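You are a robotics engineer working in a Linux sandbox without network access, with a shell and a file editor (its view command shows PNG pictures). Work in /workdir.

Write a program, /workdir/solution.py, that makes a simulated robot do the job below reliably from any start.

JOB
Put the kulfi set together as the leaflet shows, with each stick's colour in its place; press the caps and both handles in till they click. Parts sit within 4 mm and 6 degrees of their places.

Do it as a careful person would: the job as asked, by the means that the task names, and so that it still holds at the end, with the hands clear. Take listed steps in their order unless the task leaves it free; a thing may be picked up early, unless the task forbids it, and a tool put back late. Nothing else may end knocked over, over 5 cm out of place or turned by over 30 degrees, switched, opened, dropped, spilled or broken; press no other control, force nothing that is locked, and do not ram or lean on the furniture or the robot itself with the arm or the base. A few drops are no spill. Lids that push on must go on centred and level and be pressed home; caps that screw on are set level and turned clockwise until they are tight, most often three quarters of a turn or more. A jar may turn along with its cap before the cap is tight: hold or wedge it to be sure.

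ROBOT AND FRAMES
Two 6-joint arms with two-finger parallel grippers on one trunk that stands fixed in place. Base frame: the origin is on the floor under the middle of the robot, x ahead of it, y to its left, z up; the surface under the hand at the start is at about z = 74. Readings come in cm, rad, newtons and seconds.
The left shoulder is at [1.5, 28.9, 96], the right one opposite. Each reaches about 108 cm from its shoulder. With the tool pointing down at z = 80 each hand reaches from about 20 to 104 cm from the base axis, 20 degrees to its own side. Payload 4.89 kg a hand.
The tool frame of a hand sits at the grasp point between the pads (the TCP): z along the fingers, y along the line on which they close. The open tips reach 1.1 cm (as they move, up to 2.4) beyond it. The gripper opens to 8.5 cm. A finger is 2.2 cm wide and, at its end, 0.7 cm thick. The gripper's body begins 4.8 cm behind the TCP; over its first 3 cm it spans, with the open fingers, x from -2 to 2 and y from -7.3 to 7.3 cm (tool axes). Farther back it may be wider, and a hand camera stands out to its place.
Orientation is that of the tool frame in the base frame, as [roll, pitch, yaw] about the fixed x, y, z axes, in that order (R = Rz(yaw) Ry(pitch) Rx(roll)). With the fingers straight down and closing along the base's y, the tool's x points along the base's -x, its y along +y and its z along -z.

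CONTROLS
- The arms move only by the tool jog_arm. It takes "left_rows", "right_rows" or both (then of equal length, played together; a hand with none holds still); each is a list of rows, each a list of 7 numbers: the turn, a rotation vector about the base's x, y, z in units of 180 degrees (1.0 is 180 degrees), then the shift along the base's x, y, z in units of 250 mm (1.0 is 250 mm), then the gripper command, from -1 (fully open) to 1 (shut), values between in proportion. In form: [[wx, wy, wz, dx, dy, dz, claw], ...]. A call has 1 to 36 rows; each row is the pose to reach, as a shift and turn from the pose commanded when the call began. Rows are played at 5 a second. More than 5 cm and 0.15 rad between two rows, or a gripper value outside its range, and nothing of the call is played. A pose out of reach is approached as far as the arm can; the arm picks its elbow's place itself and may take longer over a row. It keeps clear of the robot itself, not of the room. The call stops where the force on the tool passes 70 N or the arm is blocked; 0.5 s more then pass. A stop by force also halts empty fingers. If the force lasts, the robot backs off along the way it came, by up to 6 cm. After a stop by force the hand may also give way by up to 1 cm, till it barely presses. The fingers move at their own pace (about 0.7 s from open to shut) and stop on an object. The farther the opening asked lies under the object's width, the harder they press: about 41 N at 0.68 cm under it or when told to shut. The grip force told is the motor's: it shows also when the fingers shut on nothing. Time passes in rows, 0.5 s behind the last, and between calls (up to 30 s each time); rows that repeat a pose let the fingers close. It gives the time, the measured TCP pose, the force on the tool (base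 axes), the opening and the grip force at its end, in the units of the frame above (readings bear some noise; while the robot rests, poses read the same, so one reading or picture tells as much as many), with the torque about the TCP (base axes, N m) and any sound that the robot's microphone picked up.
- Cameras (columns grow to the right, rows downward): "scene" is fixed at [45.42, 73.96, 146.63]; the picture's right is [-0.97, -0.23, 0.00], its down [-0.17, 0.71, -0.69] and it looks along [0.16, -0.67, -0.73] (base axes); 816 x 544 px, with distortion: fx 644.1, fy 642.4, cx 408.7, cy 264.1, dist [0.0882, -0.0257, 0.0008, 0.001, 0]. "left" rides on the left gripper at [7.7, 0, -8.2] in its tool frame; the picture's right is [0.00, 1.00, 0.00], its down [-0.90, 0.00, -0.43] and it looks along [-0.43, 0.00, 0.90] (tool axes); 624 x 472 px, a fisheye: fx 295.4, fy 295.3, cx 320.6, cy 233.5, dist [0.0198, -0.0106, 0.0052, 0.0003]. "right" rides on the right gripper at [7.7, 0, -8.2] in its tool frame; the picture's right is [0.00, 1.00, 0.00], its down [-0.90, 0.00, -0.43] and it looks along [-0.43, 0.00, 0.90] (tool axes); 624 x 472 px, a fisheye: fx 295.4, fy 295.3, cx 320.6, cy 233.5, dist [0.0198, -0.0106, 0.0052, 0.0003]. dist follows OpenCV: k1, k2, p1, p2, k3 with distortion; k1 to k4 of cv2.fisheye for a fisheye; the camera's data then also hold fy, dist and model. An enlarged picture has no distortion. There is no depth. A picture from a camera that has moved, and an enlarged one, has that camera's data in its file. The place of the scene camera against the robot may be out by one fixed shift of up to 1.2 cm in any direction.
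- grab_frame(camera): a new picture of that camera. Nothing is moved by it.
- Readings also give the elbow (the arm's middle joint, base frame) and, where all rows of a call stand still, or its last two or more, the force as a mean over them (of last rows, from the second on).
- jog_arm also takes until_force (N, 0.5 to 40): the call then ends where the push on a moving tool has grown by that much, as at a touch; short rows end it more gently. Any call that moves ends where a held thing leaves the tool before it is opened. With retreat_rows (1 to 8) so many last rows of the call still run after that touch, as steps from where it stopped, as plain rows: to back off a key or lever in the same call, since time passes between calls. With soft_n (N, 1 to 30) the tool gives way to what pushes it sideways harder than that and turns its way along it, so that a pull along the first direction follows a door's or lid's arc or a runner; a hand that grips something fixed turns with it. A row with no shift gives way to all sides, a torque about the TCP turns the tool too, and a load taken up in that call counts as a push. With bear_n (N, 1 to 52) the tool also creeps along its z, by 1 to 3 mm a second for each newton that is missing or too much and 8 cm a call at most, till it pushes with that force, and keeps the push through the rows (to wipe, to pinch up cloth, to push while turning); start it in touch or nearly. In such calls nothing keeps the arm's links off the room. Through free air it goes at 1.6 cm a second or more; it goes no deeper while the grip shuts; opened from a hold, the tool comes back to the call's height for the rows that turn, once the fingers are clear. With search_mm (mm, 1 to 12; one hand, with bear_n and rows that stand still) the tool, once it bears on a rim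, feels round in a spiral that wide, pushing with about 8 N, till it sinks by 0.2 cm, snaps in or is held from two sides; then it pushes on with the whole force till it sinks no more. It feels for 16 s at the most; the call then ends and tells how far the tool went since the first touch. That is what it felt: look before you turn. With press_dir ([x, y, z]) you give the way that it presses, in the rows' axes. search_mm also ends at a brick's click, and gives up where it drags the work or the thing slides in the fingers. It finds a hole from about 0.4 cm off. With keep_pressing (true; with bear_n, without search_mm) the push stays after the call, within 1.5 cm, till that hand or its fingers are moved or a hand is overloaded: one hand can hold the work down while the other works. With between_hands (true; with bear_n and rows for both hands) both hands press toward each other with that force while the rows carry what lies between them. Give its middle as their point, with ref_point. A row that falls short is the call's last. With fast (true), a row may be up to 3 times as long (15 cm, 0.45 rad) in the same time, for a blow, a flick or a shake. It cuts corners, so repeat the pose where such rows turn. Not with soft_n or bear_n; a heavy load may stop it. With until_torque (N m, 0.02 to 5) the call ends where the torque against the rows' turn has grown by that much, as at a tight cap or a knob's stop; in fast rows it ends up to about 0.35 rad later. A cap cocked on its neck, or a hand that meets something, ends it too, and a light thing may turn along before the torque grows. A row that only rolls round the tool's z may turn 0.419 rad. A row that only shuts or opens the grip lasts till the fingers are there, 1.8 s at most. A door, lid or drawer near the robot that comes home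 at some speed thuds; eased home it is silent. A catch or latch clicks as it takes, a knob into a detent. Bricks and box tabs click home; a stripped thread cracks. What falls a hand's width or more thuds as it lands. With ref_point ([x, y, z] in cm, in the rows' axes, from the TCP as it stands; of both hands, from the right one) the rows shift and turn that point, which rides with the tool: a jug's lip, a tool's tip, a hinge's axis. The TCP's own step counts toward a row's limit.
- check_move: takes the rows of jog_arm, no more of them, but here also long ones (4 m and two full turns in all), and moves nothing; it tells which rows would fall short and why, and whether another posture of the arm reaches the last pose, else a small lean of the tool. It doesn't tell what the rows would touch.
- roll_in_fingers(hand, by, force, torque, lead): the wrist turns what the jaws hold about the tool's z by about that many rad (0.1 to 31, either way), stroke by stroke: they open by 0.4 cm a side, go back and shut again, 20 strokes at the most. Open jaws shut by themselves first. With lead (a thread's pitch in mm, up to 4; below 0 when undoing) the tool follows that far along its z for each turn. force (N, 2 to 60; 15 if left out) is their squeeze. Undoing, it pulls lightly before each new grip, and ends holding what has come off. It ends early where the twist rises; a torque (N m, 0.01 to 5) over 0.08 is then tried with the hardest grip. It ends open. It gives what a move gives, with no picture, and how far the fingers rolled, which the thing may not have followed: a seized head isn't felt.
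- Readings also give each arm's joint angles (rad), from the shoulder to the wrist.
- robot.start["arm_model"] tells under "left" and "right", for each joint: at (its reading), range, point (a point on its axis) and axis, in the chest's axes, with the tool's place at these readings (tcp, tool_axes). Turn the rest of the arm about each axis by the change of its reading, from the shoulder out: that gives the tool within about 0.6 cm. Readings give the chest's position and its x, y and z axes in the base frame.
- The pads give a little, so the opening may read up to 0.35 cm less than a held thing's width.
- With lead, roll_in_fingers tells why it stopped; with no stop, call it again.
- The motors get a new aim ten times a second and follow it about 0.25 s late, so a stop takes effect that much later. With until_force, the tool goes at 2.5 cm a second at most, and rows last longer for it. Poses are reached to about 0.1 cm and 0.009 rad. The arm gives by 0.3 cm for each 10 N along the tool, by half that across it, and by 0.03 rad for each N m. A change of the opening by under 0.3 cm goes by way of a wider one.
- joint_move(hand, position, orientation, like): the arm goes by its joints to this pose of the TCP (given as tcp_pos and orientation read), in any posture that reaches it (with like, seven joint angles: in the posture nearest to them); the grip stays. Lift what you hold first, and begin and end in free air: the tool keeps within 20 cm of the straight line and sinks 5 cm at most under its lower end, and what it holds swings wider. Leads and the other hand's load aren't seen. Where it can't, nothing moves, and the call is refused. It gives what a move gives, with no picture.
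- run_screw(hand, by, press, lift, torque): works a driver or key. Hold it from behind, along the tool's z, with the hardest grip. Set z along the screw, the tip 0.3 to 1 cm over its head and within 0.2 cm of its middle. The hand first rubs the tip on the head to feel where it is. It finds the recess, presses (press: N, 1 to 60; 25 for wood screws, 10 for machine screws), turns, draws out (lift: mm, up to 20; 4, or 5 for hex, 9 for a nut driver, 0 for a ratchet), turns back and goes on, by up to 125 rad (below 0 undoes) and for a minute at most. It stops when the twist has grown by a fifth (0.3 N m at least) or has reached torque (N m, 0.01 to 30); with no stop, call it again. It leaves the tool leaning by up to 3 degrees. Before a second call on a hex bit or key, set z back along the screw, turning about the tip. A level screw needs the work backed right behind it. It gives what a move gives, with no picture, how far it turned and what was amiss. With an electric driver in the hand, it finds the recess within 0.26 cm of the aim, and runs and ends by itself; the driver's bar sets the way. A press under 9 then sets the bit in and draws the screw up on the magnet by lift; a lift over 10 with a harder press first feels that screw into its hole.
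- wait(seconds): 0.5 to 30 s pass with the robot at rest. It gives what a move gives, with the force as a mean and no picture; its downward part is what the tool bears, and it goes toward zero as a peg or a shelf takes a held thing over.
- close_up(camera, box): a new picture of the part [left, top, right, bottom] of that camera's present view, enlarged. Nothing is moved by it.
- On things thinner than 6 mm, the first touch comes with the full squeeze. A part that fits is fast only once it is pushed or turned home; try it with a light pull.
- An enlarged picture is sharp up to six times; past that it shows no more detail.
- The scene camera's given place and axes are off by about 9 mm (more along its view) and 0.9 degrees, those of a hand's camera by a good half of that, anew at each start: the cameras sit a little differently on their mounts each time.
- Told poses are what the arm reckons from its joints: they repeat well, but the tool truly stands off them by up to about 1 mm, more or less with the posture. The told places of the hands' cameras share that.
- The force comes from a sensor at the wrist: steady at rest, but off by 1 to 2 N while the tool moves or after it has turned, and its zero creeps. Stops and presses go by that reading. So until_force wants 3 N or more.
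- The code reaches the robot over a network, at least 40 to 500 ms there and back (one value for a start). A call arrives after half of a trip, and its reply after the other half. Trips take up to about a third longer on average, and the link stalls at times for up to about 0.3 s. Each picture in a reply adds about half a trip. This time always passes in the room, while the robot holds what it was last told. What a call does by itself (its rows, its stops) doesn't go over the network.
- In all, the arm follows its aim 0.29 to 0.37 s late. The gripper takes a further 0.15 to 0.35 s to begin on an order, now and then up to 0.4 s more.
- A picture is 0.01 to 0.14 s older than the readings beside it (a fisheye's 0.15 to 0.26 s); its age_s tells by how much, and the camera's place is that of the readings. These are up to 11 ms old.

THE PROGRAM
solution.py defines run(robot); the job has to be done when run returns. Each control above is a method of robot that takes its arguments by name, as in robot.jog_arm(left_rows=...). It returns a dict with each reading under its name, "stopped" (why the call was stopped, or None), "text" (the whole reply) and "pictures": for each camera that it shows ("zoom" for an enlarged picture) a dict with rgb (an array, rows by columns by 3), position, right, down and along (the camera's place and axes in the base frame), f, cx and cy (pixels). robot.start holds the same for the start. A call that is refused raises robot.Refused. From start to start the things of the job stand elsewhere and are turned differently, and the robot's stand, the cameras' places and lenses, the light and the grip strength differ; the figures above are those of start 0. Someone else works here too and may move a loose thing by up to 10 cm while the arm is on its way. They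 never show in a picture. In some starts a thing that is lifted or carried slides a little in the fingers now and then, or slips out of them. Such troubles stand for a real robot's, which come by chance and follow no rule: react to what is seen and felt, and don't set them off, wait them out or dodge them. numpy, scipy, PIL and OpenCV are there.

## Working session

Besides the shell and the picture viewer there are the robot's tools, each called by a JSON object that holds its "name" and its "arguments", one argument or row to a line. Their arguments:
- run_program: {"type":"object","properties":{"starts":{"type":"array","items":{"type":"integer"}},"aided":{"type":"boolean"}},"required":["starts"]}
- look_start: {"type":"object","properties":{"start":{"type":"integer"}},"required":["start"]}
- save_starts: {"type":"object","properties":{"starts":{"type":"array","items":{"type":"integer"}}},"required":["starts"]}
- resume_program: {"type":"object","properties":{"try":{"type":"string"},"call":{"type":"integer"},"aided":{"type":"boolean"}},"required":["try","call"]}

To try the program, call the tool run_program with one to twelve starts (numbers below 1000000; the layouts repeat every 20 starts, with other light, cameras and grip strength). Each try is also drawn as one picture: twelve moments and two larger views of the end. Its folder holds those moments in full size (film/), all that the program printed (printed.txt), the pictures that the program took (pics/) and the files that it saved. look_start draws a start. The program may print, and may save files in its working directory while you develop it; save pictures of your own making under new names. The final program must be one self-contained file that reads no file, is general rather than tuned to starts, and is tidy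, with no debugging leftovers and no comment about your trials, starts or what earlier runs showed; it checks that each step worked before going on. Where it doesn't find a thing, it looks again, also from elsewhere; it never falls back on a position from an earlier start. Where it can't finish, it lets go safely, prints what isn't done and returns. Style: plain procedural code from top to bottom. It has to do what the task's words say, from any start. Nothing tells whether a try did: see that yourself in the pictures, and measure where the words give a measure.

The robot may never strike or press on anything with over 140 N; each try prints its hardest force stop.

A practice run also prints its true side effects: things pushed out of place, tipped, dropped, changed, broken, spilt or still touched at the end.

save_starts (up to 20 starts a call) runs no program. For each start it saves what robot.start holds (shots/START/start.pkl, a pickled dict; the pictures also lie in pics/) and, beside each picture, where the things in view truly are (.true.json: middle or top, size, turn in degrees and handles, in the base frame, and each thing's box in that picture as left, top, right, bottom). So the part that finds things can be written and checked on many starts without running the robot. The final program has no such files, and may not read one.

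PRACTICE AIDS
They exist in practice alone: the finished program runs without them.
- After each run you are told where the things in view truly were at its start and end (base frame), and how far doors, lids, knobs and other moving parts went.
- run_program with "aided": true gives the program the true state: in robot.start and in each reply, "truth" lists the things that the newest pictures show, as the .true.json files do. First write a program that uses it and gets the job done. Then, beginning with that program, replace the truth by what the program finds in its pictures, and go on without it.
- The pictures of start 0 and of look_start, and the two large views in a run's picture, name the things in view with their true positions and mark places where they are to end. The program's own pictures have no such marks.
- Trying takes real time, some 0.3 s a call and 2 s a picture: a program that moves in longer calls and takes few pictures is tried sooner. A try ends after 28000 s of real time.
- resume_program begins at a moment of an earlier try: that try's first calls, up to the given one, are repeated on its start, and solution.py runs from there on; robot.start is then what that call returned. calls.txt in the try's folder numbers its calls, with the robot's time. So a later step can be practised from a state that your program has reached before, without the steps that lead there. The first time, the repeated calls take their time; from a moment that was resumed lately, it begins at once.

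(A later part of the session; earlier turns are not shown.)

```bash
cd /workdir && cat build.sh && wc -l src/*.py dev/hooks.py && cat src/a_base.py
```

```text
#!/bin/bash
# build.sh [final | extra dev file]
cd /workdir
if [ "$1" = final ]; then cat src/[a-z]_*.py > solution.py; else
{ cat src/[a-z]_*.py; [ -n "$1" ] && cat "$1"; echo "open_trace='$(cat dev/trace_names.txt | tr '\n' ' ')'"; cat dev/hooks.py; } > solution.py; fi
python -m pyflakes solution.py 2>/dev/null | grep -v "redefinition" | head; python -c "import ast;ast.parse(open('/workdir/solution.py').read())"
  659 src/a_base.py
  119 src/b_stand.py
  156 src/c_find.py
  305 src/d_survey.py
  284 src/e_pick.py
  264 src/f_place.py
   21 src/z_run.py
   68 dev/hooks.py
 1876 total
"""Puts the kulfi set together: moulds, caps, sticks and handles, in the leaflet's order.

Lengths are in cm and angles in rad. A pose is a pair (position, 3x3 matrix of axes).
"""
import cv2
import numpy as np
from scipy.ndimage import map_coordinates, maximum_filter
from scipy.spatial.transform import Rotation

X, Y, UP = np.eye(3)
DOWN = np.diag([-1.0, 1.0, -1.0])
OTHER = {"left": "right", "right": "left"}
SIDE = {"left": 1.0, "right": -1.0}
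FULL_OPENING = 8.5

# The stand in its own frame: x along it, the label on its -y side, z from the table up.
HOLES = np.array([(x, y, 0.0) for y in (3.8, -3.8) for x in (-6.4, 0.0, 6.4)])
HOLE_RADIUS = 1.8
PLATE_HALF = (9.57, 6.77)
BASE_HALF = (12.2, 7.2)
PLATE_Z = 5.58
SEAT_Z = 0.8
SOCKET_X, SOCKET_Y, SOCKET_Z, SOCKET_RADIUS = 11.0, 4.0, 3.8, 0.7

TRAY_FLOOR, TRAY_RIM, TRAY_HALF = 0.4, 2.0, (15.7, 15.25)

# The parts, each in its own frame: upright as in the finished set, with its lowest point at the origin.
LAYERS = ("mould", "cap", "stick")
COLOURS = ("red", "yellow", "green")
MOULD_LENGTH, MOULD_TIP_RADIUS, MOULD_MOUTH_RADIUS, MOULD_RIM_RADIUS = 9.2, 1.05, 1.95, 2.05
CAP_RADIUS, CAP_FACE, CAP_HEIGHT, CAP_BOSS_RADIUS = 2.45, 1.2, 2.0, 0.75
STICK_LENGTH, STICK_SHAFT, STICK_COLLAR = 10.6, 7.0, 7.22
HANDLE_HEIGHT, HANDLE_GRIP_RADIUS, WIRE_RADIUS = 11.5, 0.7, 0.245
RIM_Z = SEAT_Z + MOULD_LENGTH
CAP_Z = 9.2
BOSS_Z = CAP_Z + CAP_HEIGHT

# Their bodies as rods (from, to, radius, radius) and their sharp edges as rings (centre, axis, radius).
RODS = {
    "mould": [(0 * UP, 8.5 * UP, MOULD_TIP_RADIUS, MOULD_RIM_RADIUS),
              (8.5 * UP, MOULD_LENGTH * UP, MOULD_RIM_RADIUS, MOULD_RIM_RADIUS)],
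    "cap": [(0 * UP, CAP_FACE * UP, CAP_RADIUS, CAP_RADIUS), (CAP_FACE * UP, 1.8 * UP, CAP_BOSS_RADIUS, CAP_BOSS_RADIUS)],
    "stick": [(0.3 * UP, STICK_SHAFT * UP, 0.24, 0.24), (STICK_SHAFT * UP, STICK_COLLAR * UP, 1.1, 1.1),
              (STICK_COLLAR * UP, 9.9 * UP, 0.6, 0.67), (9.9 * UP, STICK_LENGTH * UP, 0.67, 0.5)],
    "handle": [(HANDLE_HEIGHT * UP - 2.4 * X, HANDLE_HEIGHT * UP + 2.4 * X, HANDLE_GRIP_RADIUS, HANDLE_GRIP_RADIUS),
               *[(side * x0 * X + z0 * UP, side * x1 * X + z1 * UP, radius0, radius1) for side in (-1, 1)
                 for x0, z0, x1, z1, radius0, radius1 in (
                     (2.4, HANDLE_HEIGHT, 2.6, HANDLE_HEIGHT, HANDLE_GRIP_RADIUS, 0.5),
                     (2.6, HANDLE_HEIGHT, 3.3, 11.4, WIRE_RADIUS, WIRE_RADIUS),
                     (3.3, 11.4, 3.85, 10.9, WIRE_RADIUS, WIRE_RADIUS),
                     (3.85, 10.9, SOCKET_Y, 10.3, WIRE_RADIUS, WIRE_RADIUS),
                     (SOCKET_Y, 10.3, SOCKET_Y, 0.08, WIRE_RADIUS, WIRE_RADIUS))]],
}
RINGS = {
    "mould": [(0 * UP, UP, MOULD_TIP_RADIUS), (MOULD_LENGTH * UP, UP, MOULD_MOUTH_RADIUS)],
    "cap": [(0 * UP, UP, CAP_RADIUS), (CAP_FACE * UP, UP, CAP_RADIUS), (CAP_HEIGHT * UP, UP, CAP_BOSS_RADIUS),
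            (1.8 * UP, UP, 0.28)],
    "stick": [(0 * UP, UP, 0.185), (STICK_SHAFT * UP, UP, 1.1), (STICK_COLLAR * UP, UP, 1.1), (STICK_LENGTH * UP, UP, 0.5)],
    "handle": [ring for side in (-X, X) for ring in (
        (HANDLE_HEIGHT * UP + 2.4 * side, X, HANDLE_GRIP_RADIUS), (HANDLE_HEIGHT * UP + 2.6 * side, X, 0.5),
        (SOCKET_Y * side, UP, 0.17))],
}

# The leaflet in the frame of its colour plan: the dots' spacing, and the sheet's left, right, lower and upper edge.
PLAN_SCALE = 0.565
LEAFLET_EDGES = (-33.2, 8.4, -6.3, 23.9)

S = {}


# ---------------------------------------------------------------- geometry

def rot(vector):
    return cv2.Rodrigues(np.asarray(vector, float))[0]


def rotvec(matrix):
    return Rotation.from_matrix(matrix).as_rotvec()


def unit(vector):
    vector = np.asarray(vector, float)
    return vector / np.maximum(np.linalg.norm(vector, axis=-1, keepdims=True), 1e-9)


def wrap(angle, period=2 * np.pi):
    return (angle + period / 2) % period - period / 2


def heading(angle):
    return np.array([np.cos(angle), np.sin(angle), 0.0])


def bearing(vector):
    return float(np.arctan2(vector[1], vector[0]))


def gap(a, b):
    """Distance between two points as seen from above."""
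    return float(np.hypot(a[0] - b[0], a[1] - b[1]))


def at_height(point, z):
    return np.array([point[0], point[1], z], float)


def swing(a, b):
    """Rotation vector of the shortest turn from direction a to direction b."""
    axis = np.cross(a, b)
    return unit(axis) * np.arctan2(np.linalg.norm(axis), np.dot(a, b))


def frame(z, x):
    z = unit(z)
    x = unit(x - z * np.dot(x, z))
    return np.column_stack([x, np.cross(z, x), z])


def compose(outer, inner):
    return outer[0] + outer[1] @ inner[0], outer[1] @ inner[1]


def inverse(where):
    return -where[1].T @ where[0], where[1].T


def down(yaw=0.0, lean=0.0, roll=0.0):
    """Tool axes with the fingers down. At yaw 0 the camera is on the robot's side; lean points them away from it."""
    return rot(UP * yaw) @ rot(X * roll) @ rot(-Y * lean) @ DOWN


def swing_and_yaw(axes):
    tilt = swing(-UP, axes[:, 2])
    return tilt, bearing(-(rot(-tilt) @ axes)[:, 0])


# ---------------------------------------------------------------- arms

def pose(hand):
    reply = S["reply"]
    return (np.array(reply[hand + "_tcp_pos"], float),
            Rotation.from_euler("xyz", reply[hand + "_orientation"]).as_matrix())


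def opening(hand):
    return S["reply"][hand + "_opening"]


def finger_reach(width):
    """How far the fingertips stand beyond the TCP at this opening."""
    return float(np.interp(width, [0.0, 3.0, 5.0, 6.5, 8.5], [2.42, 2.36, 2.12, 1.8, 1.1]))


def claw(hand):
    return float(np.clip(1 - 2 * S["width"][hand] / FULL_OPENING, -1, 1))


def listen(reply):
    """Counts the parts that are latched: one snaps as it takes and pops as it comes loose."""
    heard = str(reply.get("heard"))
    S["latched"] += heard.count("snap") + heard.count("click") - heard.count("pop")
    return reply


def jog(**arguments):
    S["reply"] = listen(S["robot"].jog_arm(**arguments))
    return S["reply"]


def path(start, waypoints, step, turn):
    """Poses along straight lines. Yaw is blended apart from tilt, so the wrist never rolls through its stop."""
    poses = []
    for goal in waypoints:
        (tilt0, yaw0), (tilt1, yaw1) = swing_and_yaw(start[1]), swing_and_yaw(goal[1])
        angle = np.hypot(np.linalg.norm(tilt1 - tilt0), yaw1 - yaw0) if tilt0 @ tilt0 + tilt1 @ tilt1 < 0.01 \
            else np.linalg.norm(tilt1 - tilt0) + abs(yaw1 - yaw0)
        count = max(1, int(np.ceil(max(np.linalg.norm(goal[0] - start[0]) / step, angle / turn))))
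        for s in np.arange(1, count + 1) / count:
            poses.append((start[0] + (goal[0] - start[0]) * s,
                          rot(tilt0 + (tilt1 - tilt0) * s) @ down(yaw0 + (yaw1 - yaw0) * s)))
        start = goal
    return poses


def rows_from(hand, start, poses):
    return [[*map(float, rotvec(axes @ start[1].T) / np.pi), *map(float, (place - start[0]) / 25), claw(hand)]
            for place, axes in poses]


def move(ways, step=4.5, turn=0.14, **options):
    """Moves the hands together through their waypoints; returns why the move was stopped, or None."""
    starts = {hand: pose(hand) for hand in ways}
    paths = {hand: path(starts[hand], ways[hand], step, turn) for hand in ways}
    count = max(map(len, paths.values())) + (0 if options else 1)
    for poses in paths.values():
        poses += [poses[-1]] * (count - len(poses))
    first = 0
    while first < count:
        last = first + 1
        while last < min(count, first + 36) and all(
                np.linalg.norm(rotvec(paths[hand][last][1] @ starts[hand][1].T)) < 2.8 for hand in ways):
            last += 1
        rows = {hand + "_rows": rows_from(hand, starts[hand], paths[hand][first:last]) for hand in ways}
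        stopped = jog(**rows, **options)["stopped"]
        if stopped and not options:
            raise RuntimeError(stopped)
        if stopped:
            return stopped
        starts = {hand: paths[hand][last - 1] for hand in ways}
        first = last
    return None


def go(hand, *waypoints, **options):
    return move({hand: waypoints}, **options)


def grip(hand, width):
    S["width"][hand] = width
    jog(**{hand + "_rows": [[0.0] * 6 + [claw(hand)]] * 2})


def shoulder(hand):
    return np.array(S["robot"].start["arm_model"][hand]["point"][0]) + S["reply"]["chest position"]


def spare_reach(hand, goal):
    """How much reach the arm has to spare at this tool pose; below 0 also where it would fold too far, its wrist
    would near its roll stop or its dead point, or the forearm would stand out over the table's right edge."""
    model = S["robot"].start["arm_model"][hand]
    point, axis = np.array(model["point"]), np.array(model["axis"])
    links = np.diff(point[[1, 3, 4]], axis=0)
    length = np.linalg.norm(links - np.outer(links @ axis[1], axis[1]), axis=1).sum()
    offset, wrist = (point[5] - point[0]) @ axis[1], abs((point[6] - point[5]) @ axis[5])
    centre = goal[0] - goal[1][:, 2] * abs((model["tcp"] - point[5]) @ axis[6]) - shoulder(hand)
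    distance = max(np.hypot(centre[0], centre[1]), 20)
    pan = bearing(centre) - np.arcsin(offset / distance)
    normal = heading(pan + np.pi / 2)
    joint = centre - offset * normal - wrist * unit(np.cross(goal[1][:, 2], normal))
    if distance < 27 or abs(swing_and_yaw(goal[1])[1] - pan) > 2.85 or abs(goal[1][:, 2] @ normal) > 0.9:
        return -1.0
    return min(length - 0.8 - np.linalg.norm(joint), joint[1] + shoulder(hand)[1] - S["edge"] - 7.0)


def in_reach(hand, goal):
    return spare_reach(hand, goal) > 0


def shifted(where, shift):
    return where[0] + shift, where[1]


def backed(tool, distance):
    return shifted(tool, -distance * tool[1][:, 2])


# ---------------------------------------------------------------- cameras

def camera_axes(picture):
    return np.column_stack([picture["right"], picture["down"], picture["along"]])


def mounted(picture, mount):
    """The picture with its camera's pose corrected by a shift and a turn in the camera's own axes."""
    place, axes = picture["told"]
    return {**picture, "eye": place + axes @ mount[:3], "axes": axes @ rot(mount[3:])}


def adopt(picture, hand):
    told = np.array(picture["position"], float), Rotation.from_matrix(camera_axes(picture)).as_matrix()
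    tone = np.sqrt(picture["rgb"].astype(np.float32) + 8) * 16
    return mounted({**picture, "told": told, "hand": hand, "tone": cv2.GaussianBlur(tone, (0, 0), 0.8),
                    "tools": {side: pose(side) for side in OTHER}, "widths": {side: opening(side) for side in OTHER}},
                   S["mount"][hand])


def riding_with(hand, picture):
    """The picture with all its poses given in the frame of this hand's tool."""
    base = inverse(picture["tools"][hand])
    eye, axes = compose(base, (picture["eye"], picture["axes"]))
    return {**picture, "eye": eye, "axes": axes, "tools": {side: compose(base, picture["tools"][side]) for side in OTHER}}


def project(picture, points):
    local = (np.atleast_2d(points) - picture["eye"]) @ picture["axes"]
    if picture.get("model") == "fisheye":
        radius = np.maximum(np.hypot(local[:, 0], local[:, 1]), 1e-9)
        angle = np.arctan2(radius, local[:, 2])
        scale = angle * np.polyval([*picture["dist"][::-1], 1.0], angle ** 2) / radius
    else:
        scale = 1 / np.maximum(local[:, 2], 1e-3)
    return local[:, :2] * scale[:, None] * [picture["f"], picture.get("fy", picture["f"])] \
        + [picture["cx"], picture["cy"]]


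def rays(picture, pixels):
    flat = (np.atleast_2d(pixels) - [picture["cx"], picture["cy"]]) / [picture["f"], picture.get("fy", picture["f"])]
    if picture.get("model") != "fisheye":
        return unit(np.column_stack([flat, np.ones(len(flat))])) @ picture["axes"].T
    angle = radius = np.linalg.norm(flat, axis=1)
    for _ in range(6):
        angle = radius / np.polyval([*picture["dist"][::-1], 1.0], angle ** 2)
    return np.column_stack([unit(flat) * np.sin(angle)[:, None], np.cos(angle)]) @ picture["axes"].T


def on_level(picture, pixels, z):
    way = rays(picture, pixels)
    return picture["eye"] + way * ((z - picture["eye"][2]) / np.minimum(way[:, 2], -1e-3))[:, None]


def camera_at(hand, tool):
    """The hand's wide camera as it stands with the tool at this pose."""
    place, axes = S["camera"][hand]
    told = tool[0] + tool[1] @ place, tool[1] @ axes
    return mounted({**S["lens"][hand], "told": told}, S["mount"][hand])


def wide_view(hand):
    return adopt(listen(S["robot"].grab_frame(camera=hand))["pictures"][hand], hand)


def close_view(hand, centre, radius):
    """An enlarged picture of the ball with this centre and radius."""
    camera = camera_at(hand, pose(hand))
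    height, width = camera["rgb"].shape[:2]
    half = camera["f"] * np.arctan2(radius, np.linalg.norm(centre - camera["eye"]))
    half = np.clip(half, 40, height * 0.4)
    u, v = np.clip(project(camera, centre)[0], half + 1, [width - half - 1, height - half - 1])
    box = [int(u - half), int(v - half), int(u + half), int(v + half)]
    return adopt(listen(S["robot"].close_up(camera=hand, box=box))["pictures"]["zoom"], hand)


def viewpoint(hand, target, distance, axes):
    """The tool pose from which the hand's camera faces the target."""
    place, camera = S["camera"][hand]
    return target - axes @ (camera[:, 2] * distance + place), axes


def in_box(origin, points, low, high):
    """Which lines of sight from origin to the points pass through the box."""
    way = points - origin
    way = np.where(np.abs(way) < 1e-9, 1e-9, way)
    a, b = (np.array(low) - origin) / way, (np.array(high) - origin) / way
    enter, leave = np.minimum(a, b).max(axis=1), np.maximum(a, b).min(axis=1)
    return (enter < leave) & (enter < 1) & (leave > 0)


def visible(picture, points, margin=0.12):
    """Which points lie in the picture and are not hidden by a gripper."""
    height, width = picture["rgb"].shape[:2]
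    pixels = project(picture, points)
    seen = np.all((pixels > 4) & (pixels < [width - 5, height - 5]), axis=1)
    seen &= unit(points - picture["eye"]) @ picture["axes"][:, 2] > 0.42
    for hand, (place, axes) in picture["tools"].items():
        if np.linalg.norm(place - picture["eye"]) > 38:
            continue
        eye, local = (picture["eye"] - place) @ axes, (points - place) @ axes
< truncated lines 374-392 >
...np.float32)
    out = cv2.cvtColor(rgb.reshape(1, -1, 3) / 255, cv2.COLOR_RGB2HSV).reshape(rgb.shape)
    return (out[..., 0] + 60) % 360 - 60, out[..., 1], out[..., 2]


def coloured(rgb, name):
    hue, saturation, value = hsv(rgb)
    low, high, vivid = {"red": (-25, 9, 0.42), "orange": (12, 30, 0.58), "yellow": (38, 68, 0.5),
                        "green": (85, 165, 0.3), "blue": (200, 250, 0.42)}[name]
    return (hue > low) & (hue < high) & (saturation > vivid) & (value > 0.08)


def colour_at(picture, points):
    return sample(picture["rgb"], project(picture, points))


# ---------------------------------------------------------------- outlines and their fit
# An outline is an array of rows (point, tangent) in 3D.

def circle(centre, radius, count=32, axis=UP):
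    axes = frame(axis, X if abs(axis[0]) < 0.8 else Y)
    angles = (np.arange(count) + 0.5) * 2 * np.pi / count
    cos, sin = np.cos(angles)[:, None], np.sin(angles)[:, None]
    return np.hstack([centre + radius * (cos * axes[:, 0] + sin * axes[:, 1]), cos * axes[:, 1] - sin * axes[:, 0]])


def segment(a, b, count=12):
    s = ((np.arange(count) + 0.5) / count)[:, None]
    return np.hstack([a + (b - a) * s, np.tile(unit(b - a), (count, 1))])


def rectangle(half, z, spacing=0.7):
    corners = [np.array([i * half[0], j * half[1], z]) for i, j in ((1, 1), (-1, 1), (-1, -1), (1, -1), (1, 1))]
    return np.vstack([segment(a, b, int(np.linalg.norm(b - a) / spacing)) for a, b in zip(corners, corners[1:])])


def flanks(eye, a, b, radius_a, radius_b, count=10):
    """The two lines along which a rod or cone from a to b stands out against its background."""
    axis = unit(b - a)
    toward = eye - a - axis * np.dot(eye - a, axis)
    radius_at_eye = radius_a + (radius_b - radius_a) * np.dot(eye - a, axis) / np.linalg.norm(b - a)
    cos = np.clip(radius_at_eye / np.linalg.norm(toward), -1, 1)
    toward = unit(toward)
    sides = [cos * toward + sign * np.sqrt(1 - cos ** 2) * np.cross(axis, toward) for sign in (1, -1)]
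    return np.vstack([segment(a + side * radius_a, b + side * radius_b, count) for side in sides])


def placed(outline, origin, axes):
    return np.hstack([outline[:, :3] @ axes.T + origin, outline[:, 3:] @ axes.T])


def behind_rod(eye, points, a, b, radius_a, radius_b):
    """Which points the rod or cone from a to b hides from the eye."""
    length, axis = np.linalg.norm(b - a), unit(b - a)
    way, distance = unit(points - eye), np.linalg.norm(points - eye, axis=1)
    height, climb = np.dot(eye - a, axis), way @ axis
    climb = np.where(np.abs(climb) < 1e-6, 1e-6, climb)
    enter, leave = np.sort([-height / climb, (length - height) / climb], axis=0)
    enter, leave = np.maximum(enter, 0), np.minimum(leave, distance - 0.1)
    offset, drift = eye - a - axis * height, way - np.outer(climb, axis)
    depth = np.clip(-(drift @ offset) / np.maximum((drift ** 2).sum(axis=1), 1e-9), enter, np.maximum(enter, leave))
    radius = radius_a + (radius_b - radius_a) * (height + depth * climb) / length
    return (enter < leave) & (np.linalg.norm(offset + drift * depth[:, None], axis=1) < radius)


def nearest_edges(picture, outline, reach):
    """For each outline point: the clearest edge within reach (cm) across it, its normal and how clear it is."""
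    pixels = project(picture, outline[:, :3])
    along = unit(project(picture, outline[:, :3] + 0.01 * outline[:, 3:]) - pixels)
    across = along[:, ::-1] * [1, -1]
    scale = picture["f"] / np.median(np.linalg.norm(outline[:, :3] - picture["eye"], axis=1))
    span = max(1.5, reach * scale)
    steps = np.arange(-np.ceil(span) - 1, np.ceil(span) + 1.1, 0.5)
    line = pixels[:, None] + steps[None, :, None] * across[:, None]
    before, middle, after = (sample(picture["tone"], line + k * along[:, None]) for k in (-1.5, 0.0, 1.5))
    profile = (before + middle + after) / 3
    strength = np.linalg.norm(profile[:, 2:] - profile[:, :-2], axis=2)
    slant = np.linalg.norm(after - before, axis=2)[:, 1:-1] / 3
    steps = steps[1:-1]
    peak = (strength[:, 1:-1] >= strength[:, :-2]) & (strength[:, 1:-1] >= strength[:, 2:])
    merit = peak * (np.sqrt(strength) * np.exp(-0.5 * (steps / span) ** 2) * (strength > 2 * slant))[:, 1:-1]
    row, best = np.arange(len(pixels)), merit.argmax(axis=1) + 1
    a, b, c = strength[row, best - 1], strength[row, best], strength[row, best + 1]
    offset = steps[best] + 0.25 * np.clip((a - c) / (a - 2 * b + c - 1e-6), -2, 2)
    clear = np.clip((b - 1.5) / 3, 0, 1) * (merit.max(axis=1) > 0)
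    return pixels + offset[:, None] * across, across, clear, scale


def fit(scene, start, reaches, spread):
    """Fits parameters so that outlines fall on edges in pictures.

    scene(x) gives a list of (picture, outline) and scene(x, True) says which of their points can be seen.
    spread is how far each parameter is expected to lie from its start.
    Returns the parameters and, for each picture, the share of the points in sight that lie on an edge.
    """
    start, spread = np.array(start, float), np.array(spread, float)
    x = start.copy()
    free = np.flatnonzero(spread > 0)
    for reach in reaches:
        masks = scene(x, True)
        if min(mask.sum() for mask in masks) < 6:
            return x, [0.0] * len(masks)
        found = [nearest_edges(picture, outline[mask], reach) for (picture, outline), mask in zip(scene(x), masks)]

        def misses(values):
            return [((project(picture, outline[mask, :3]) - edge) * normal).sum(axis=1) / scale
                    for (picture, outline), mask, (edge, normal, _, scale) in zip(scene(values), masks, found)]

        clear = np.concatenate([item[2] for item in found])
        miss = np.concatenate(misses(x))
        slope = np.column_stack([(np.concatenate(misses(x + 1e-3 * spread[k] * np.eye(len(x))[k])) - miss) / 1e-3
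                                 for k in free])
        change = np.zeros(len(free))
        for width in np.maximum(reach * np.array([0.8, 0.5, 0.3, 0.2, 0.2]), 0.015):
            weight = clear / (1 + ((miss + slope @ change) / width) ** 2) / (3 * width) ** 2
            change = np.linalg.solve(slope.T @ (slope * weight[:, None]) + np.eye(len(free)),
                                     -slope.T @ (miss * weight) - (x - start)[free] / spread[free])
        x[free] += change * spread[free]
    return x, [float(np.mean(item[2] * (np.abs(miss) < max(0.05, 1.0 / item[3]))))
               for item, miss in zip(found, misses(x))]


def fit_one(picture, outline_of, start, reaches, spread, hidden=None):
    """fit() for one picture; hidden(x, points) tells which points other things cover."""
    def scene(x, masks=False):
        outline = outline_of(x)
        if not masks:
            return [(picture, outline)]
        seen = visible(picture, outline[:, :3])
        return [seen if hidden is None else seen & ~hidden(x, outline[:, :3])]

    x, shares = fit(scene, start, reaches, spread)
    return x, shares[0]


def plan_view(picture, centre, half, pitch):
    """The picture redrawn on the level square round centre: its points, their pixels and which are in sight."""
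    steps = np.arange(-round(half / pitch), round(half / pitch) + 1) * pitch
    points = centre + steps[None, :, None] * X + steps[:, None, None] * Y
    flat = points.reshape(-1, 3)
    pixels = project(picture, flat).reshape(len(steps), len(steps), 2).astype(np.float32)
    count = len(steps[::3])
    seen = visible(picture, points[::3, ::3].reshape(-1, 3), 0.25).reshape(count, count)
    return points, pixels, seen.repeat(3, axis=0).repeat(3, axis=1)[:len(steps), :len(steps)]


def edge_field(picture, centre, half, pitch):
    """Edge directions on a level square, as complex numbers of doubled angle and of size up to 1."""
    _, pixels, seen = plan_view(picture, centre, half, pitch)
    blur = 0.4 * pitch * picture["f"] / np.linalg.norm(centre - picture["eye"])
    tone = cv2.GaussianBlur(picture["tone"], (0, 0), blur) if blur > 0.6 else picture["tone"]
    image = cv2.GaussianBlur(cv2.remap(tone, pixels, None, cv2.INTER_LINEAR), (0, 0), 0.7)
    slope = cv2.Sobel(image, cv2.CV_32F, 1, 0) / 8 + 1j * cv2.Sobel(image, cv2.CV_32F, 0, 1) / 8
    return seen * (slope ** 2).sum(axis=2) / ((np.abs(slope) ** 2).sum(axis=2) + 12)


def match(picture, outline, centre, half, pitch, yaws=(0.0,)):
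    """Slides and turns an outline made of level curves over the square round centre.

    Returns the best agreement with the picture's edges at each place, the yaw that gives it and the places.
    """
    size = np.linalg.norm(outline[:, :2], axis=1).max() + 2 * pitch
    levels = np.round(outline[:, 2], 2)
    count, pad = round(half / pitch), round(size / pitch)
    side = cv2.getOptimalDFTSize(2 * (count + pad) + 1)
    spectra = {z: np.fft.fft2(edge_field(picture, centre + UP * z, (count + pad) * pitch, pitch), (side, side))
               for z in np.unique(levels)}
    best, best_yaw = np.full((2 * count + 1,) * 2, -1.0), np.zeros((2 * count + 1,) * 2)
    for yaw in yaws:
        turned = placed(outline, np.zeros(3), rot(UP * yaw))
        column, row = (np.round(turned[:, :2] / pitch).astype(int) + pad).T
        total = 0
        for z, spectrum in spectra.items():
            template, here = np.zeros((side, side), np.complex64), levels == z
            np.add.at(template, (row[here], column[here]), -(turned[here, 3] + 1j * turned[here, 4]) ** 2)
            total = total + spectrum * np.conj(np.fft.fft2(template))
        score = np.fft.ifft2(total).real[:2 * count + 1, :2 * count + 1] / len(outline)
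        best_yaw[score > best] = yaw
        best = np.maximum(best, score)
    steps = np.arange(-count, count + 1) * pitch
    return best, best_yaw, centre + steps[None, :, None] * X + steps[:, None, None] * Y


def peaks(score, least, apart, most=12):
    """Indices of the highest local maxima, best first."""
    rows, columns = np.nonzero((score == maximum_filter(score, 2 * int(apart) + 1)) & (score > least))
    return sorted(zip(rows, columns), key=lambda index: -score[index])[:most]


# ---------------------------------------------------------------- parts in pictures

def hidden_by_part(eye, points, kind, where, margin):
    eye, points = (eye - where[0]) @ where[1], (points - where[0]) @ where[1]
    return np.any([behind_rod(eye, points, a, b, radius_a + margin, radius_b + margin)
                   for a, b, radius_a, radius_b in RODS[kind]], axis=0)


def part_outline(kind, where, eye):
    eye = (eye - where[0]) @ where[1]
    curves = [circle(centre, radius, int(24 + 12 * radius), axis) for centre, axis, radius in RINGS[kind]]
    curves += [flanks(eye, a, b, radius_a, radius_b, int(2.5 * np.linalg.norm(b - a)))
               for a, b, radius_a, radius_b in RODS[kind] if np.linalg.norm(b - a) > 1]
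    return placed(np.vstack(curves), *where)


def turned(where, turn, pivot):
    """The pose turned about its own axes through the point at height pivot."""
    return compose(where, (UP * pivot - rot(turn) @ UP * pivot, rot(turn)))


def in_sight(picture, points, kind, where, above):
    """Which points on a part are to be seen; what lies lower than above is taken to be hidden."""
    return visible(picture, points) & (points[:, 2] > above) & ~hidden_by_part(picture["eye"], points, kind, where, -0.015)


def fit_part(pictures, kind, where, shift, turn, reaches, above=-np.inf, pivot=0.0):
    """A part's pose refined in the pictures, and the share of its outline that agrees.

    shift and turn say how far it may be off along and about its own axes, turning at height pivot.
    """
    def posed(x):
        return turned(shifted(where, where[1] @ x[:3]), x[3:], pivot)

    def scene(x, masks=False):
        views = [(picture, part_outline(kind, posed(x), picture["eye"])) for picture in pictures]
        return [in_sight(picture, outline[:, :3], kind, posed(x), above) for picture, outline in views] if masks else views

    x, shares = fit(scene, np.zeros(6), reaches, [*shift, *turn])
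    return posed(x), float(np.mean(shares))


def search_part(pictures, kind, poses, shifts, most, above=-np.inf):
    """Tries a part's outline in each pose with each shift; returns the best few results that differ."""
    scores = np.zeros((len(poses), len(shifts)))
    for picture in pictures:
        small = cv2.GaussianBlur(picture["tone"], (0, 0), 1.2)[::2, ::2]
        slope = cv2.Sobel(small, cv2.CV_32F, 1, 0) / 8 + 1j * cv2.Sobel(small, cv2.CV_32F, 0, 1) / 8
        field = (slope ** 2).sum(axis=2) / ((np.abs(slope) ** 2).sum(axis=2) + 12)
        for row, where in zip(scores, poses):
            outline = part_outline(kind, where, picture["eye"])
            outline = outline[in_sight(picture, outline[:, :3], kind, where, above)]
            if len(outline) > 10:
                along = unit(project(picture, outline[:, :3] + 0.01 * outline[:, 3:]) - project(picture, outline[:, :3]))
                pixels = project(picture, (outline[:, :3] + shifts[:, None]).reshape(-1, 3))
                u, v = np.clip(np.round(pixels / 2).astype(int), 0, np.array(field.shape[::-1]) - 1).T
                row -= (field[v, u].reshape(len(shifts), -1) * (along @ [1, -1j]) ** 2).real.mean(axis=1)
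    best = []
    for k in np.argsort(-scores, axis=None)[:300]:
        where = shifted(poses[k // len(shifts)], shifts[k % len(shifts)])
        if len(best) < most and all(np.linalg.norm(where[0] - old[0]) + 6 * np.linalg.norm(where[1] - old[1]) > 0.6
                                    for old in best):
            best.append(where)
    return best


def grid(way_a, steps_a, way_b, steps_b):
    return np.array([way_a * a + way_b * b for a in steps_a for b in steps_b])


def patch(picture, where, z, radii):
    """The colours on level rings round a part's axis."""
    points = placed(np.vstack([circle(UP * z, radius, 16) for radius in radii]), *where)[:, :3]
    seen = visible(picture, points)
    return colour_at(picture, points[seen] if seen.any() else points)


def stick_colour(picture, where):
    colours = np.vstack([patch(picture, where, z, (0.1, 0.35)) for z in (8.5, 9.3, 10.0, STICK_LENGTH)])
    shares = [coloured(colours, name).mean() for name in COLOURS]
    return COLOURS[int(np.argmax(shares))] if max(shares) > 0.55 else None


def looks_like_cap(picture, where):
    """A pale disc with a dark bore in its middle."""
    _, saturation, value = hsv(patch(picture, where, CAP_FACE, (1.5, 2.0)))
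    bore = hsv(patch(picture, where, 1.8, (0.0, 0.12)))[2].min()
    return np.quantile(saturation, 0.75) < 0.3 and np.median(value) > 0.22 and bore < 0.82 * np.median(value) \
        and np.quantile(value, 0.15) > 0.55 * np.median(value)


def looks_like_mould_end(picture, where):
    """A grey disc with nothing else that is grey round it."""
    inside, around = (hsv(patch(picture, where, 0.0, radii))[1] for radii in ((0.0, 0.4, 0.8), (1.7, 2.6)))
    return np.quantile(inside, 0.85) < 0.33 and np.mean(around > 0.33) > 0.45
```

```bash
cd /workdir && cat src/b_stand.py src/c_find.py
```

```text
# ---------------------------------------------------------------- the stand
# S["stand"] is (x, y, yaw); S["filled"] counts the parts at each hole: 0 none, 1 mould, 2 cap, 3 stick.

def stand_frame(stand=None):
    x, y, yaw = S["stand"] if stand is None else stand
    return np.array([x, y, S["table"]]), rot(UP * yaw)


def on_stand(point, z=0.0, stand=None):
    origin, axes = stand_frame(stand)
    return origin + (np.asarray(point, float) + UP * z) @ axes.T


def stand_outline():
    parts = [rectangle(PLATE_HALF, PLATE_Z)]
    for hole, filled in zip(HOLES, S["filled"]):
        z, radius = ((PLATE_Z, HOLE_RADIUS), (RIM_Z, MOULD_MOUTH_RADIUS), (CAP_Z + CAP_FACE, CAP_RADIUS))[min(filled, 2)]
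        parts.append(circle(hole + UP * z, radius, 28))
    return np.vstack(parts)


def seat(kind, index, stand=None):
    """Where a part belongs on the stand: at a hole, or for a handle at an end."""
    axes = stand_frame(stand)[1]
    if kind == "handle":
        return on_stand(X * SOCKET_X * (2 * index - 1), SEAT_Z, stand), axes @ rot(UP * np.pi / 2)
    return on_stand(HOLES[index], {"mould": SEAT_Z, "cap": CAP_Z, "stick": BOSS_Z - STICK_SHAFT}[kind], stand), axes


def seated_parts():
    parts = [(kind, index) for index, filled in enumerate(S["filled"]) for kind in LAYERS[:filled]]
    return parts + [("handle", end) for end in S["handles"]]


def hidden_by_load(picture, points, margin=0.25):
    load = S["load"][picture["hand"]]
    if load is None:
        return np.zeros(len(points), bool)
    return hidden_by_part(picture["eye"], points, load["kind"], compose(picture["tools"][picture["hand"]], load["hold"]), margin)


def hidden_by_set(eye, points, stand=None):
    hidden = np.zeros(len(points), bool)
    for kind, index in seated_parts():
        hidden |= hidden_by_part(eye, points, kind, seat(kind, index, stand), 0.0)
    return hidden


def fit_stand(picture, stand, reaches, loose=0.0):
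    """The stand's pose refined in one picture, with its height and the share of its outline that agrees."""
    outline = stand_outline()

    def outline_of(x):
        origin, axes = stand_frame(x[:3])
        return placed(outline, origin + UP * x[3], axes)

    def hidden(x, points):
        return hidden_by_set(picture["eye"], points, x[:3]) | hidden_by_load(picture, points)

    x, share = fit_one(picture, outline_of, [*stand, 0.0], reaches, [1.0, 1.0, 0.1, loose], hidden)
    return x[:3], x[3], share


def search_stand(picture, centre, half, yaws, loose=0.0):
    """The best place for the stand within the square round centre, as fit_stand() gives it."""
    score, yaw, places = match(picture, stand_outline(), at_height(centre, S["table"]), half, 0.3, yaws)
    fits = [fit_stand(picture, [*places[index][:2], yaw[index]], (0.5, 0.3, 0.2, 0.1), loose)
            for index in peaks(score, 0.6 * score.max(), 8, 3)]
    return max(fits, key=lambda item: item[2], default=(np.zeros(3), 0.0, 0.0))


def fit_mount(pictures, hand, stand):
    """How the camera sits on the hand, from pictures of the stand taken from several sides.

    Returns the camera's correction, the stand's pose, its rise over the assumed table and each picture's agreement.
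    """
    outline = stand_outline()
    marks = outline[::9, :3]
    spread = np.array([1.0] * 3 + [0.02] * 3 + [3.0, 3.0, 0.2, 1.0])
    targets = []
    for picture in pictures:
        seen, rise, _ = search_stand(picture, stand, 3.0, stand[2] + np.arange(-2, 3) * 0.03, 2.0)
        targets.append(project(picture, on_stand(marks, rise, seen)).ravel())

    def misses(x):
        return np.concatenate([project(mounted(picture, x[:6]), on_stand(marks, x[9], x[6:9])).ravel() - target
                               for picture, target in zip(pictures, targets)])

    start = np.array([*S["mount"][hand], *stand, 0.0])
    x = start.copy()
    for _ in range(4):
        miss = misses(x)
        slope = np.column_stack([(misses(x + 1e-3 * row) - miss) / 1e-3 for row in np.diag(spread)]) / 5
        x -= spread * np.linalg.solve(slope.T @ slope + np.eye(10), slope.T @ miss / 5 + (x - start) / spread)

    def scene(x, masks=False):
        origin, axes = stand_frame(x[6:9])
        views = [(mounted(picture, x[:6]), placed(outline, origin + UP * x[9], axes)) for picture in pictures]
        return [visible(picture, curve[:, :3]) for picture, curve in views] if masks else views

    x, shares = fit(scene, x, (0.25, 0.15, 0.1, 0.1), spread)
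    return x[:6], x[6:9], x[9], shares


def label_votes(picture):
    """Evidence from one picture that the label is on the stand's -y side (above 0) or on its +y side (below 0)."""
    origin, axes = stand_frame()
    eye = (picture["eye"] - origin) @ axes
    side = np.sign(eye[1])
    if abs(eye[1]) < BASE_HALF[1] + 0.12 * eye[2]:
        return 0.0
    patch = on_stand([(x, side * (BASE_HALF[1] - 0.1), z) for x in np.linspace(-2.6, 2.6, 27)
                      for z in np.linspace(0.6, 2.2, 9)])
    if visible(picture, patch).mean() < 0.7:
        return 0.0
    blue = coloured(colour_at(picture, patch), "blue").mean()
    return -side * float(np.interp(blue, [0.0, 0.04, 0.12], [-1.0, 0.0, 2.0]))


# ---------------------------------------------------------------- finding things
# A thing is a dict of its kind, its pose (where), how well it was seen (share) and, for a stick, its colour.

def in_tray(point, tray):
    return np.all(np.abs((point[:2] - tray[:2]) @ rot(UP * tray[2])[:2, :2]) < TRAY_HALF)


def floor_at(point):
    return S["table"] + TRAY_FLOOR * any(in_tray(point, tray) for tray in S["trays"].values())


def find_tray(pictures, centre, half):
    """The tray's place and yaw; None if there is no tray within the square round centre."""
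    outline = rectangle(np.array(TRAY_HALF) - 0.1, TRAY_RIM - 0.1, 1.0)

    def scene(x, masks=False):
        curve = placed(outline, at_height(x, S["table"]), rot(UP * x[2]))
        return [visible(picture, curve[:, :3]) if masks else (picture, curve) for picture in pictures]

    score, yaw, places = match(pictures[0], outline, at_height(centre, S["table"]), half, 0.4, np.arange(-0.6, 0.61, 0.03))
    fits = [fit(scene, [*places[index][:2], yaw[index]], (1.0, 0.6, 0.4, 0.3, 0.2), [1.0, 1.0, 0.05])
            for index in peaks(score, max(0.25, 0.6 * score.max()), 2, 5)]
    return max(fits, key=lambda item: sum(item[1]), default=(None,))[0]


def find_edge(picture, tray):
    """The y of the table's right edge: the strongest change of colour on a line that runs ahead beyond the tray."""
    ys = np.arange(tray[1] - TRAY_HALF[1] - 6, tray[1] - TRAY_HALF[1] - 32, -0.25)
    points = at_height(X * tray[0], S["table"]) + grid(Y, ys, X, np.arange(-10.0, 13.0))
    colours = sample(picture["tone"], project(picture, points)).reshape(len(ys), -1, 3)
    colours /= colours.mean(axis=2, keepdims=True)
    seen = visible(picture, points, 0.5).reshape(len(ys), -1)
    change = np.median(np.linalg.norm(colours[4:] - colours[:-4], axis=2) * (seen[4:] & seen[:-4]), axis=1)
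    return ys[2 + np.argmax(change > 0.7 * change.max())]


def ring_places(picture, rings, centre, half, pitch, least, most):
    outline = np.vstack([circle(UP * z, radius, 32) for z, radius in rings])
    score, _, places = match(picture, outline, at_height(centre, S["table"] + TRAY_FLOOR), half, pitch)
    return [at_height(places[index], floor_at(places[index])) for index in peaks(score, least, 1.5 / pitch, most)]


def find_moulds(picture, centre, half):
    """Moulds that stand on their rims."""
    found = []
    for place in ring_places(picture, [(MOULD_LENGTH, MOULD_TIP_RADIUS)], centre, half, 0.15, 0.5, 20):
        where = place + UP * MOULD_LENGTH, DOWN
        if looks_like_mould_end(picture, where):
            where, share = fit_part([picture], "mould", where, (0.3, 0.3, 0), (0, 0, 0), (0.2, 0.1))
            found.append({"kind": "mould", "where": where, "share": share})
    return [thing for thing in found if thing["share"] > 0.33]


def find_caps(picture, centre, half):
    """Caps that lie the right way up."""
    found = []
    for place in ring_places(picture, [(CAP_FACE, CAP_RADIUS)], centre, half, 0.25, 0.35, 20):
        where, share = fit_part([picture], "cap", (place, np.eye(3)), (0.4, 0.4, 0), (0, 0, 0), (0.3, 0.2, 0.1))
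        if share > 0.35 and looks_like_cap(picture, where):
            found.append({"kind": "cap", "where": where, "share": share})
    return found


def find_sticks(picture, centre, half):
    """Sticks that stand in their holders."""
    found = []
    for place in ring_places(picture, [(STICK_COLLAR, 1.1), (STICK_LENGTH, 0.5)], centre, half, 0.12, 0.35, 20):
        if stick_colour(picture, (place, np.eye(3))):
            where, share = fit_part([picture], "stick", (place, np.eye(3)), (0.3, 0.3, 0), (0.02, 0.02, 0), (0.2, 0.1),
                                    above=place[2] + 6.5, pivot=9.0)
            found.append({"kind": "stick", "where": where, "share": share, "colour": stick_colour(picture, where)})
    return [thing for thing in found if thing["share"] > 0.5 and thing["colour"]]


def blobs(picture, names, centre, half, pitch=0.15):
    """The patches of these colours on the level square round centre, each as an array of points."""
    points, pixels, seen = plan_view(picture, centre, half, pitch)
    image = cv2.remap(picture["rgb"], pixels, None, cv2.INTER_LINEAR)
    mask = seen & np.any([coloured(image, name) for name in names], axis=0)
    mask = cv2.morphologyEx(mask.astype(np.uint8), cv2.MORPH_CLOSE, np.ones((3, 3), np.uint8))
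    count, labels, sizes, _ = cv2.connectedComponentsWithStats(mask)
    return [points[labels == k] for k in range(1, count) if sizes[k, cv2.CC_STAT_AREA] * pitch ** 2 > 1.5]


def long_axis(points):
    """The middle, direction, length and width of a patch."""
    way = unit([*np.linalg.eigh(np.cov(points[:, :2].T))[1][:, 1], 0.0])
    along, across = points @ way, points @ np.cross(UP, way)
    return points.mean(axis=0), way, np.ptp(along), np.ptp(across)


def find_handles(picture, centre, half):
    """Handles that stand in their holders."""
    found = []
    for blob in blobs(picture, ["blue"], at_height(centre, S["table"] + TRAY_FLOOR + HANDLE_HEIGHT), half):
        middle, way, length, width = long_axis(blob)
        if 4.0 < length < 7.0 and 1.0 < width < 2.8:
            where = middle - UP * HANDLE_HEIGHT, frame(UP, way)
            where, share = fit_part([picture], "handle", where, (0.4, 0.3, 0), (0, 0, 0.05), (0.3, 0.15, 0.1),
                                    above=middle[2] - 1.0, pivot=HANDLE_HEIGHT)
            found.append({"kind": "handle", "where": where, "share": share})
    return [thing for thing in found if thing["share"] > 0.5]


def plan_dots(picture):
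    """Round spots of the sticks' colours that lie in a pale ring: a list of (pixel, radius, colour)."""
    dots = []
    ring = circle(np.zeros(3), 1.0, 16)[:, :2]
    for name in COLOURS:
        mask = coloured(cv2.GaussianBlur(picture["rgb"], (0, 0), 0.7), name).astype(np.uint8)
        for contour in cv2.findContours(mask, cv2.RETR_EXTERNAL, cv2.CHAIN_APPROX_NONE)[0]:
            pixel, radius = cv2.minEnclosingCircle(contour)
            if 2 < radius < 60 and cv2.contourArea(cv2.convexHull(contour)) > 1.4 * radius ** 2:
                _, saturation, value = hsv(sample(picture["rgb"], pixel + ring * (1.45 * radius + 1)))
                if np.quantile(saturation, 0.85) < 0.35 and np.quantile(value, 0.3) > 0.25:
                    dots.append((np.array(pixel), radius, name))
    return dots


def plan_pose(picture, pixels):
    """The pose of the colour plan whose six dots lie at these pixels, and by how much they miss it."""
    way = rays(picture, pixels)
    view = frame(way.mean(axis=0), picture["axes"][:, 0])
    flat = way @ view
    flat = flat[:, :2] / flat[:, 2:]
    _, turns, shifts, _ = cv2.solvePnPGeneric(HOLES * PLAN_SCALE, flat, np.eye(3), None, flags=cv2.SOLVEPNP_IPPE)
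    poses = [(picture["eye"] + view @ shift.ravel(), view @ rot(turn.ravel())) for turn, shift in zip(turns, shifts)]
    where = min(poses, key=lambda item: abs(item[1][2, 0]) + max(0, -item[1][2, 2]) + max(0, item[1][0, 2]))
    dots = where[0] + HOLES * PLAN_SCALE @ where[1].T
    return where, np.linalg.norm(np.cross(dots - picture["eye"], way), axis=1).max()


def find_plan(picture):
    """Reads the leaflet's view from above: the colour for each hole, and the pose of that drawing."""
    dots = plan_dots(picture)
    pixels = np.array([dot[0] for dot in dots])
    readings = []
    for a, (middle, radius, _) in enumerate(dots):
        near = [k for k, dot in enumerate(dots) if k != a and 2.5 < np.linalg.norm(dot[0] - middle) / radius < 12]
        for b, c in ((b, c) for b in near for c in near if b != c):
            right, back = pixels[b] - middle, pixels[c] - middle
            if right[0] * back[1] - right[1] * back[0] > -0.5 * np.linalg.norm(right) * np.linalg.norm(back):
                continue
            grid = middle + np.outer(np.sign(HOLES[:, 0]), right) + np.outer(HOLES[:, 1] > 0, back)
            misses = np.linalg.norm(grid[:, None] - pixels, axis=2)
            chosen = misses.argmin(axis=1)
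            if misses.min(axis=1).max() > 0.2 * np.linalg.norm(right) or len(set(chosen)) < 6:
                continue
            where, miss = plan_pose(picture, pixels[chosen])
            bar = np.array([(x, y, 0.0) for x in np.linspace(-2, 2, 9) for y in np.linspace(-8.4, -6.2, 23)])
            label = coloured(colour_at(picture, where[0] + bar * PLAN_SCALE @ where[1].T), "blue").mean()
            if miss < 0.25:
                readings.append((label + 0.01 * where[1][2, 1], [dots[k][2] for k in chosen], where))
    return max(readings, key=lambda item: item[0])[1:] if readings else None
```

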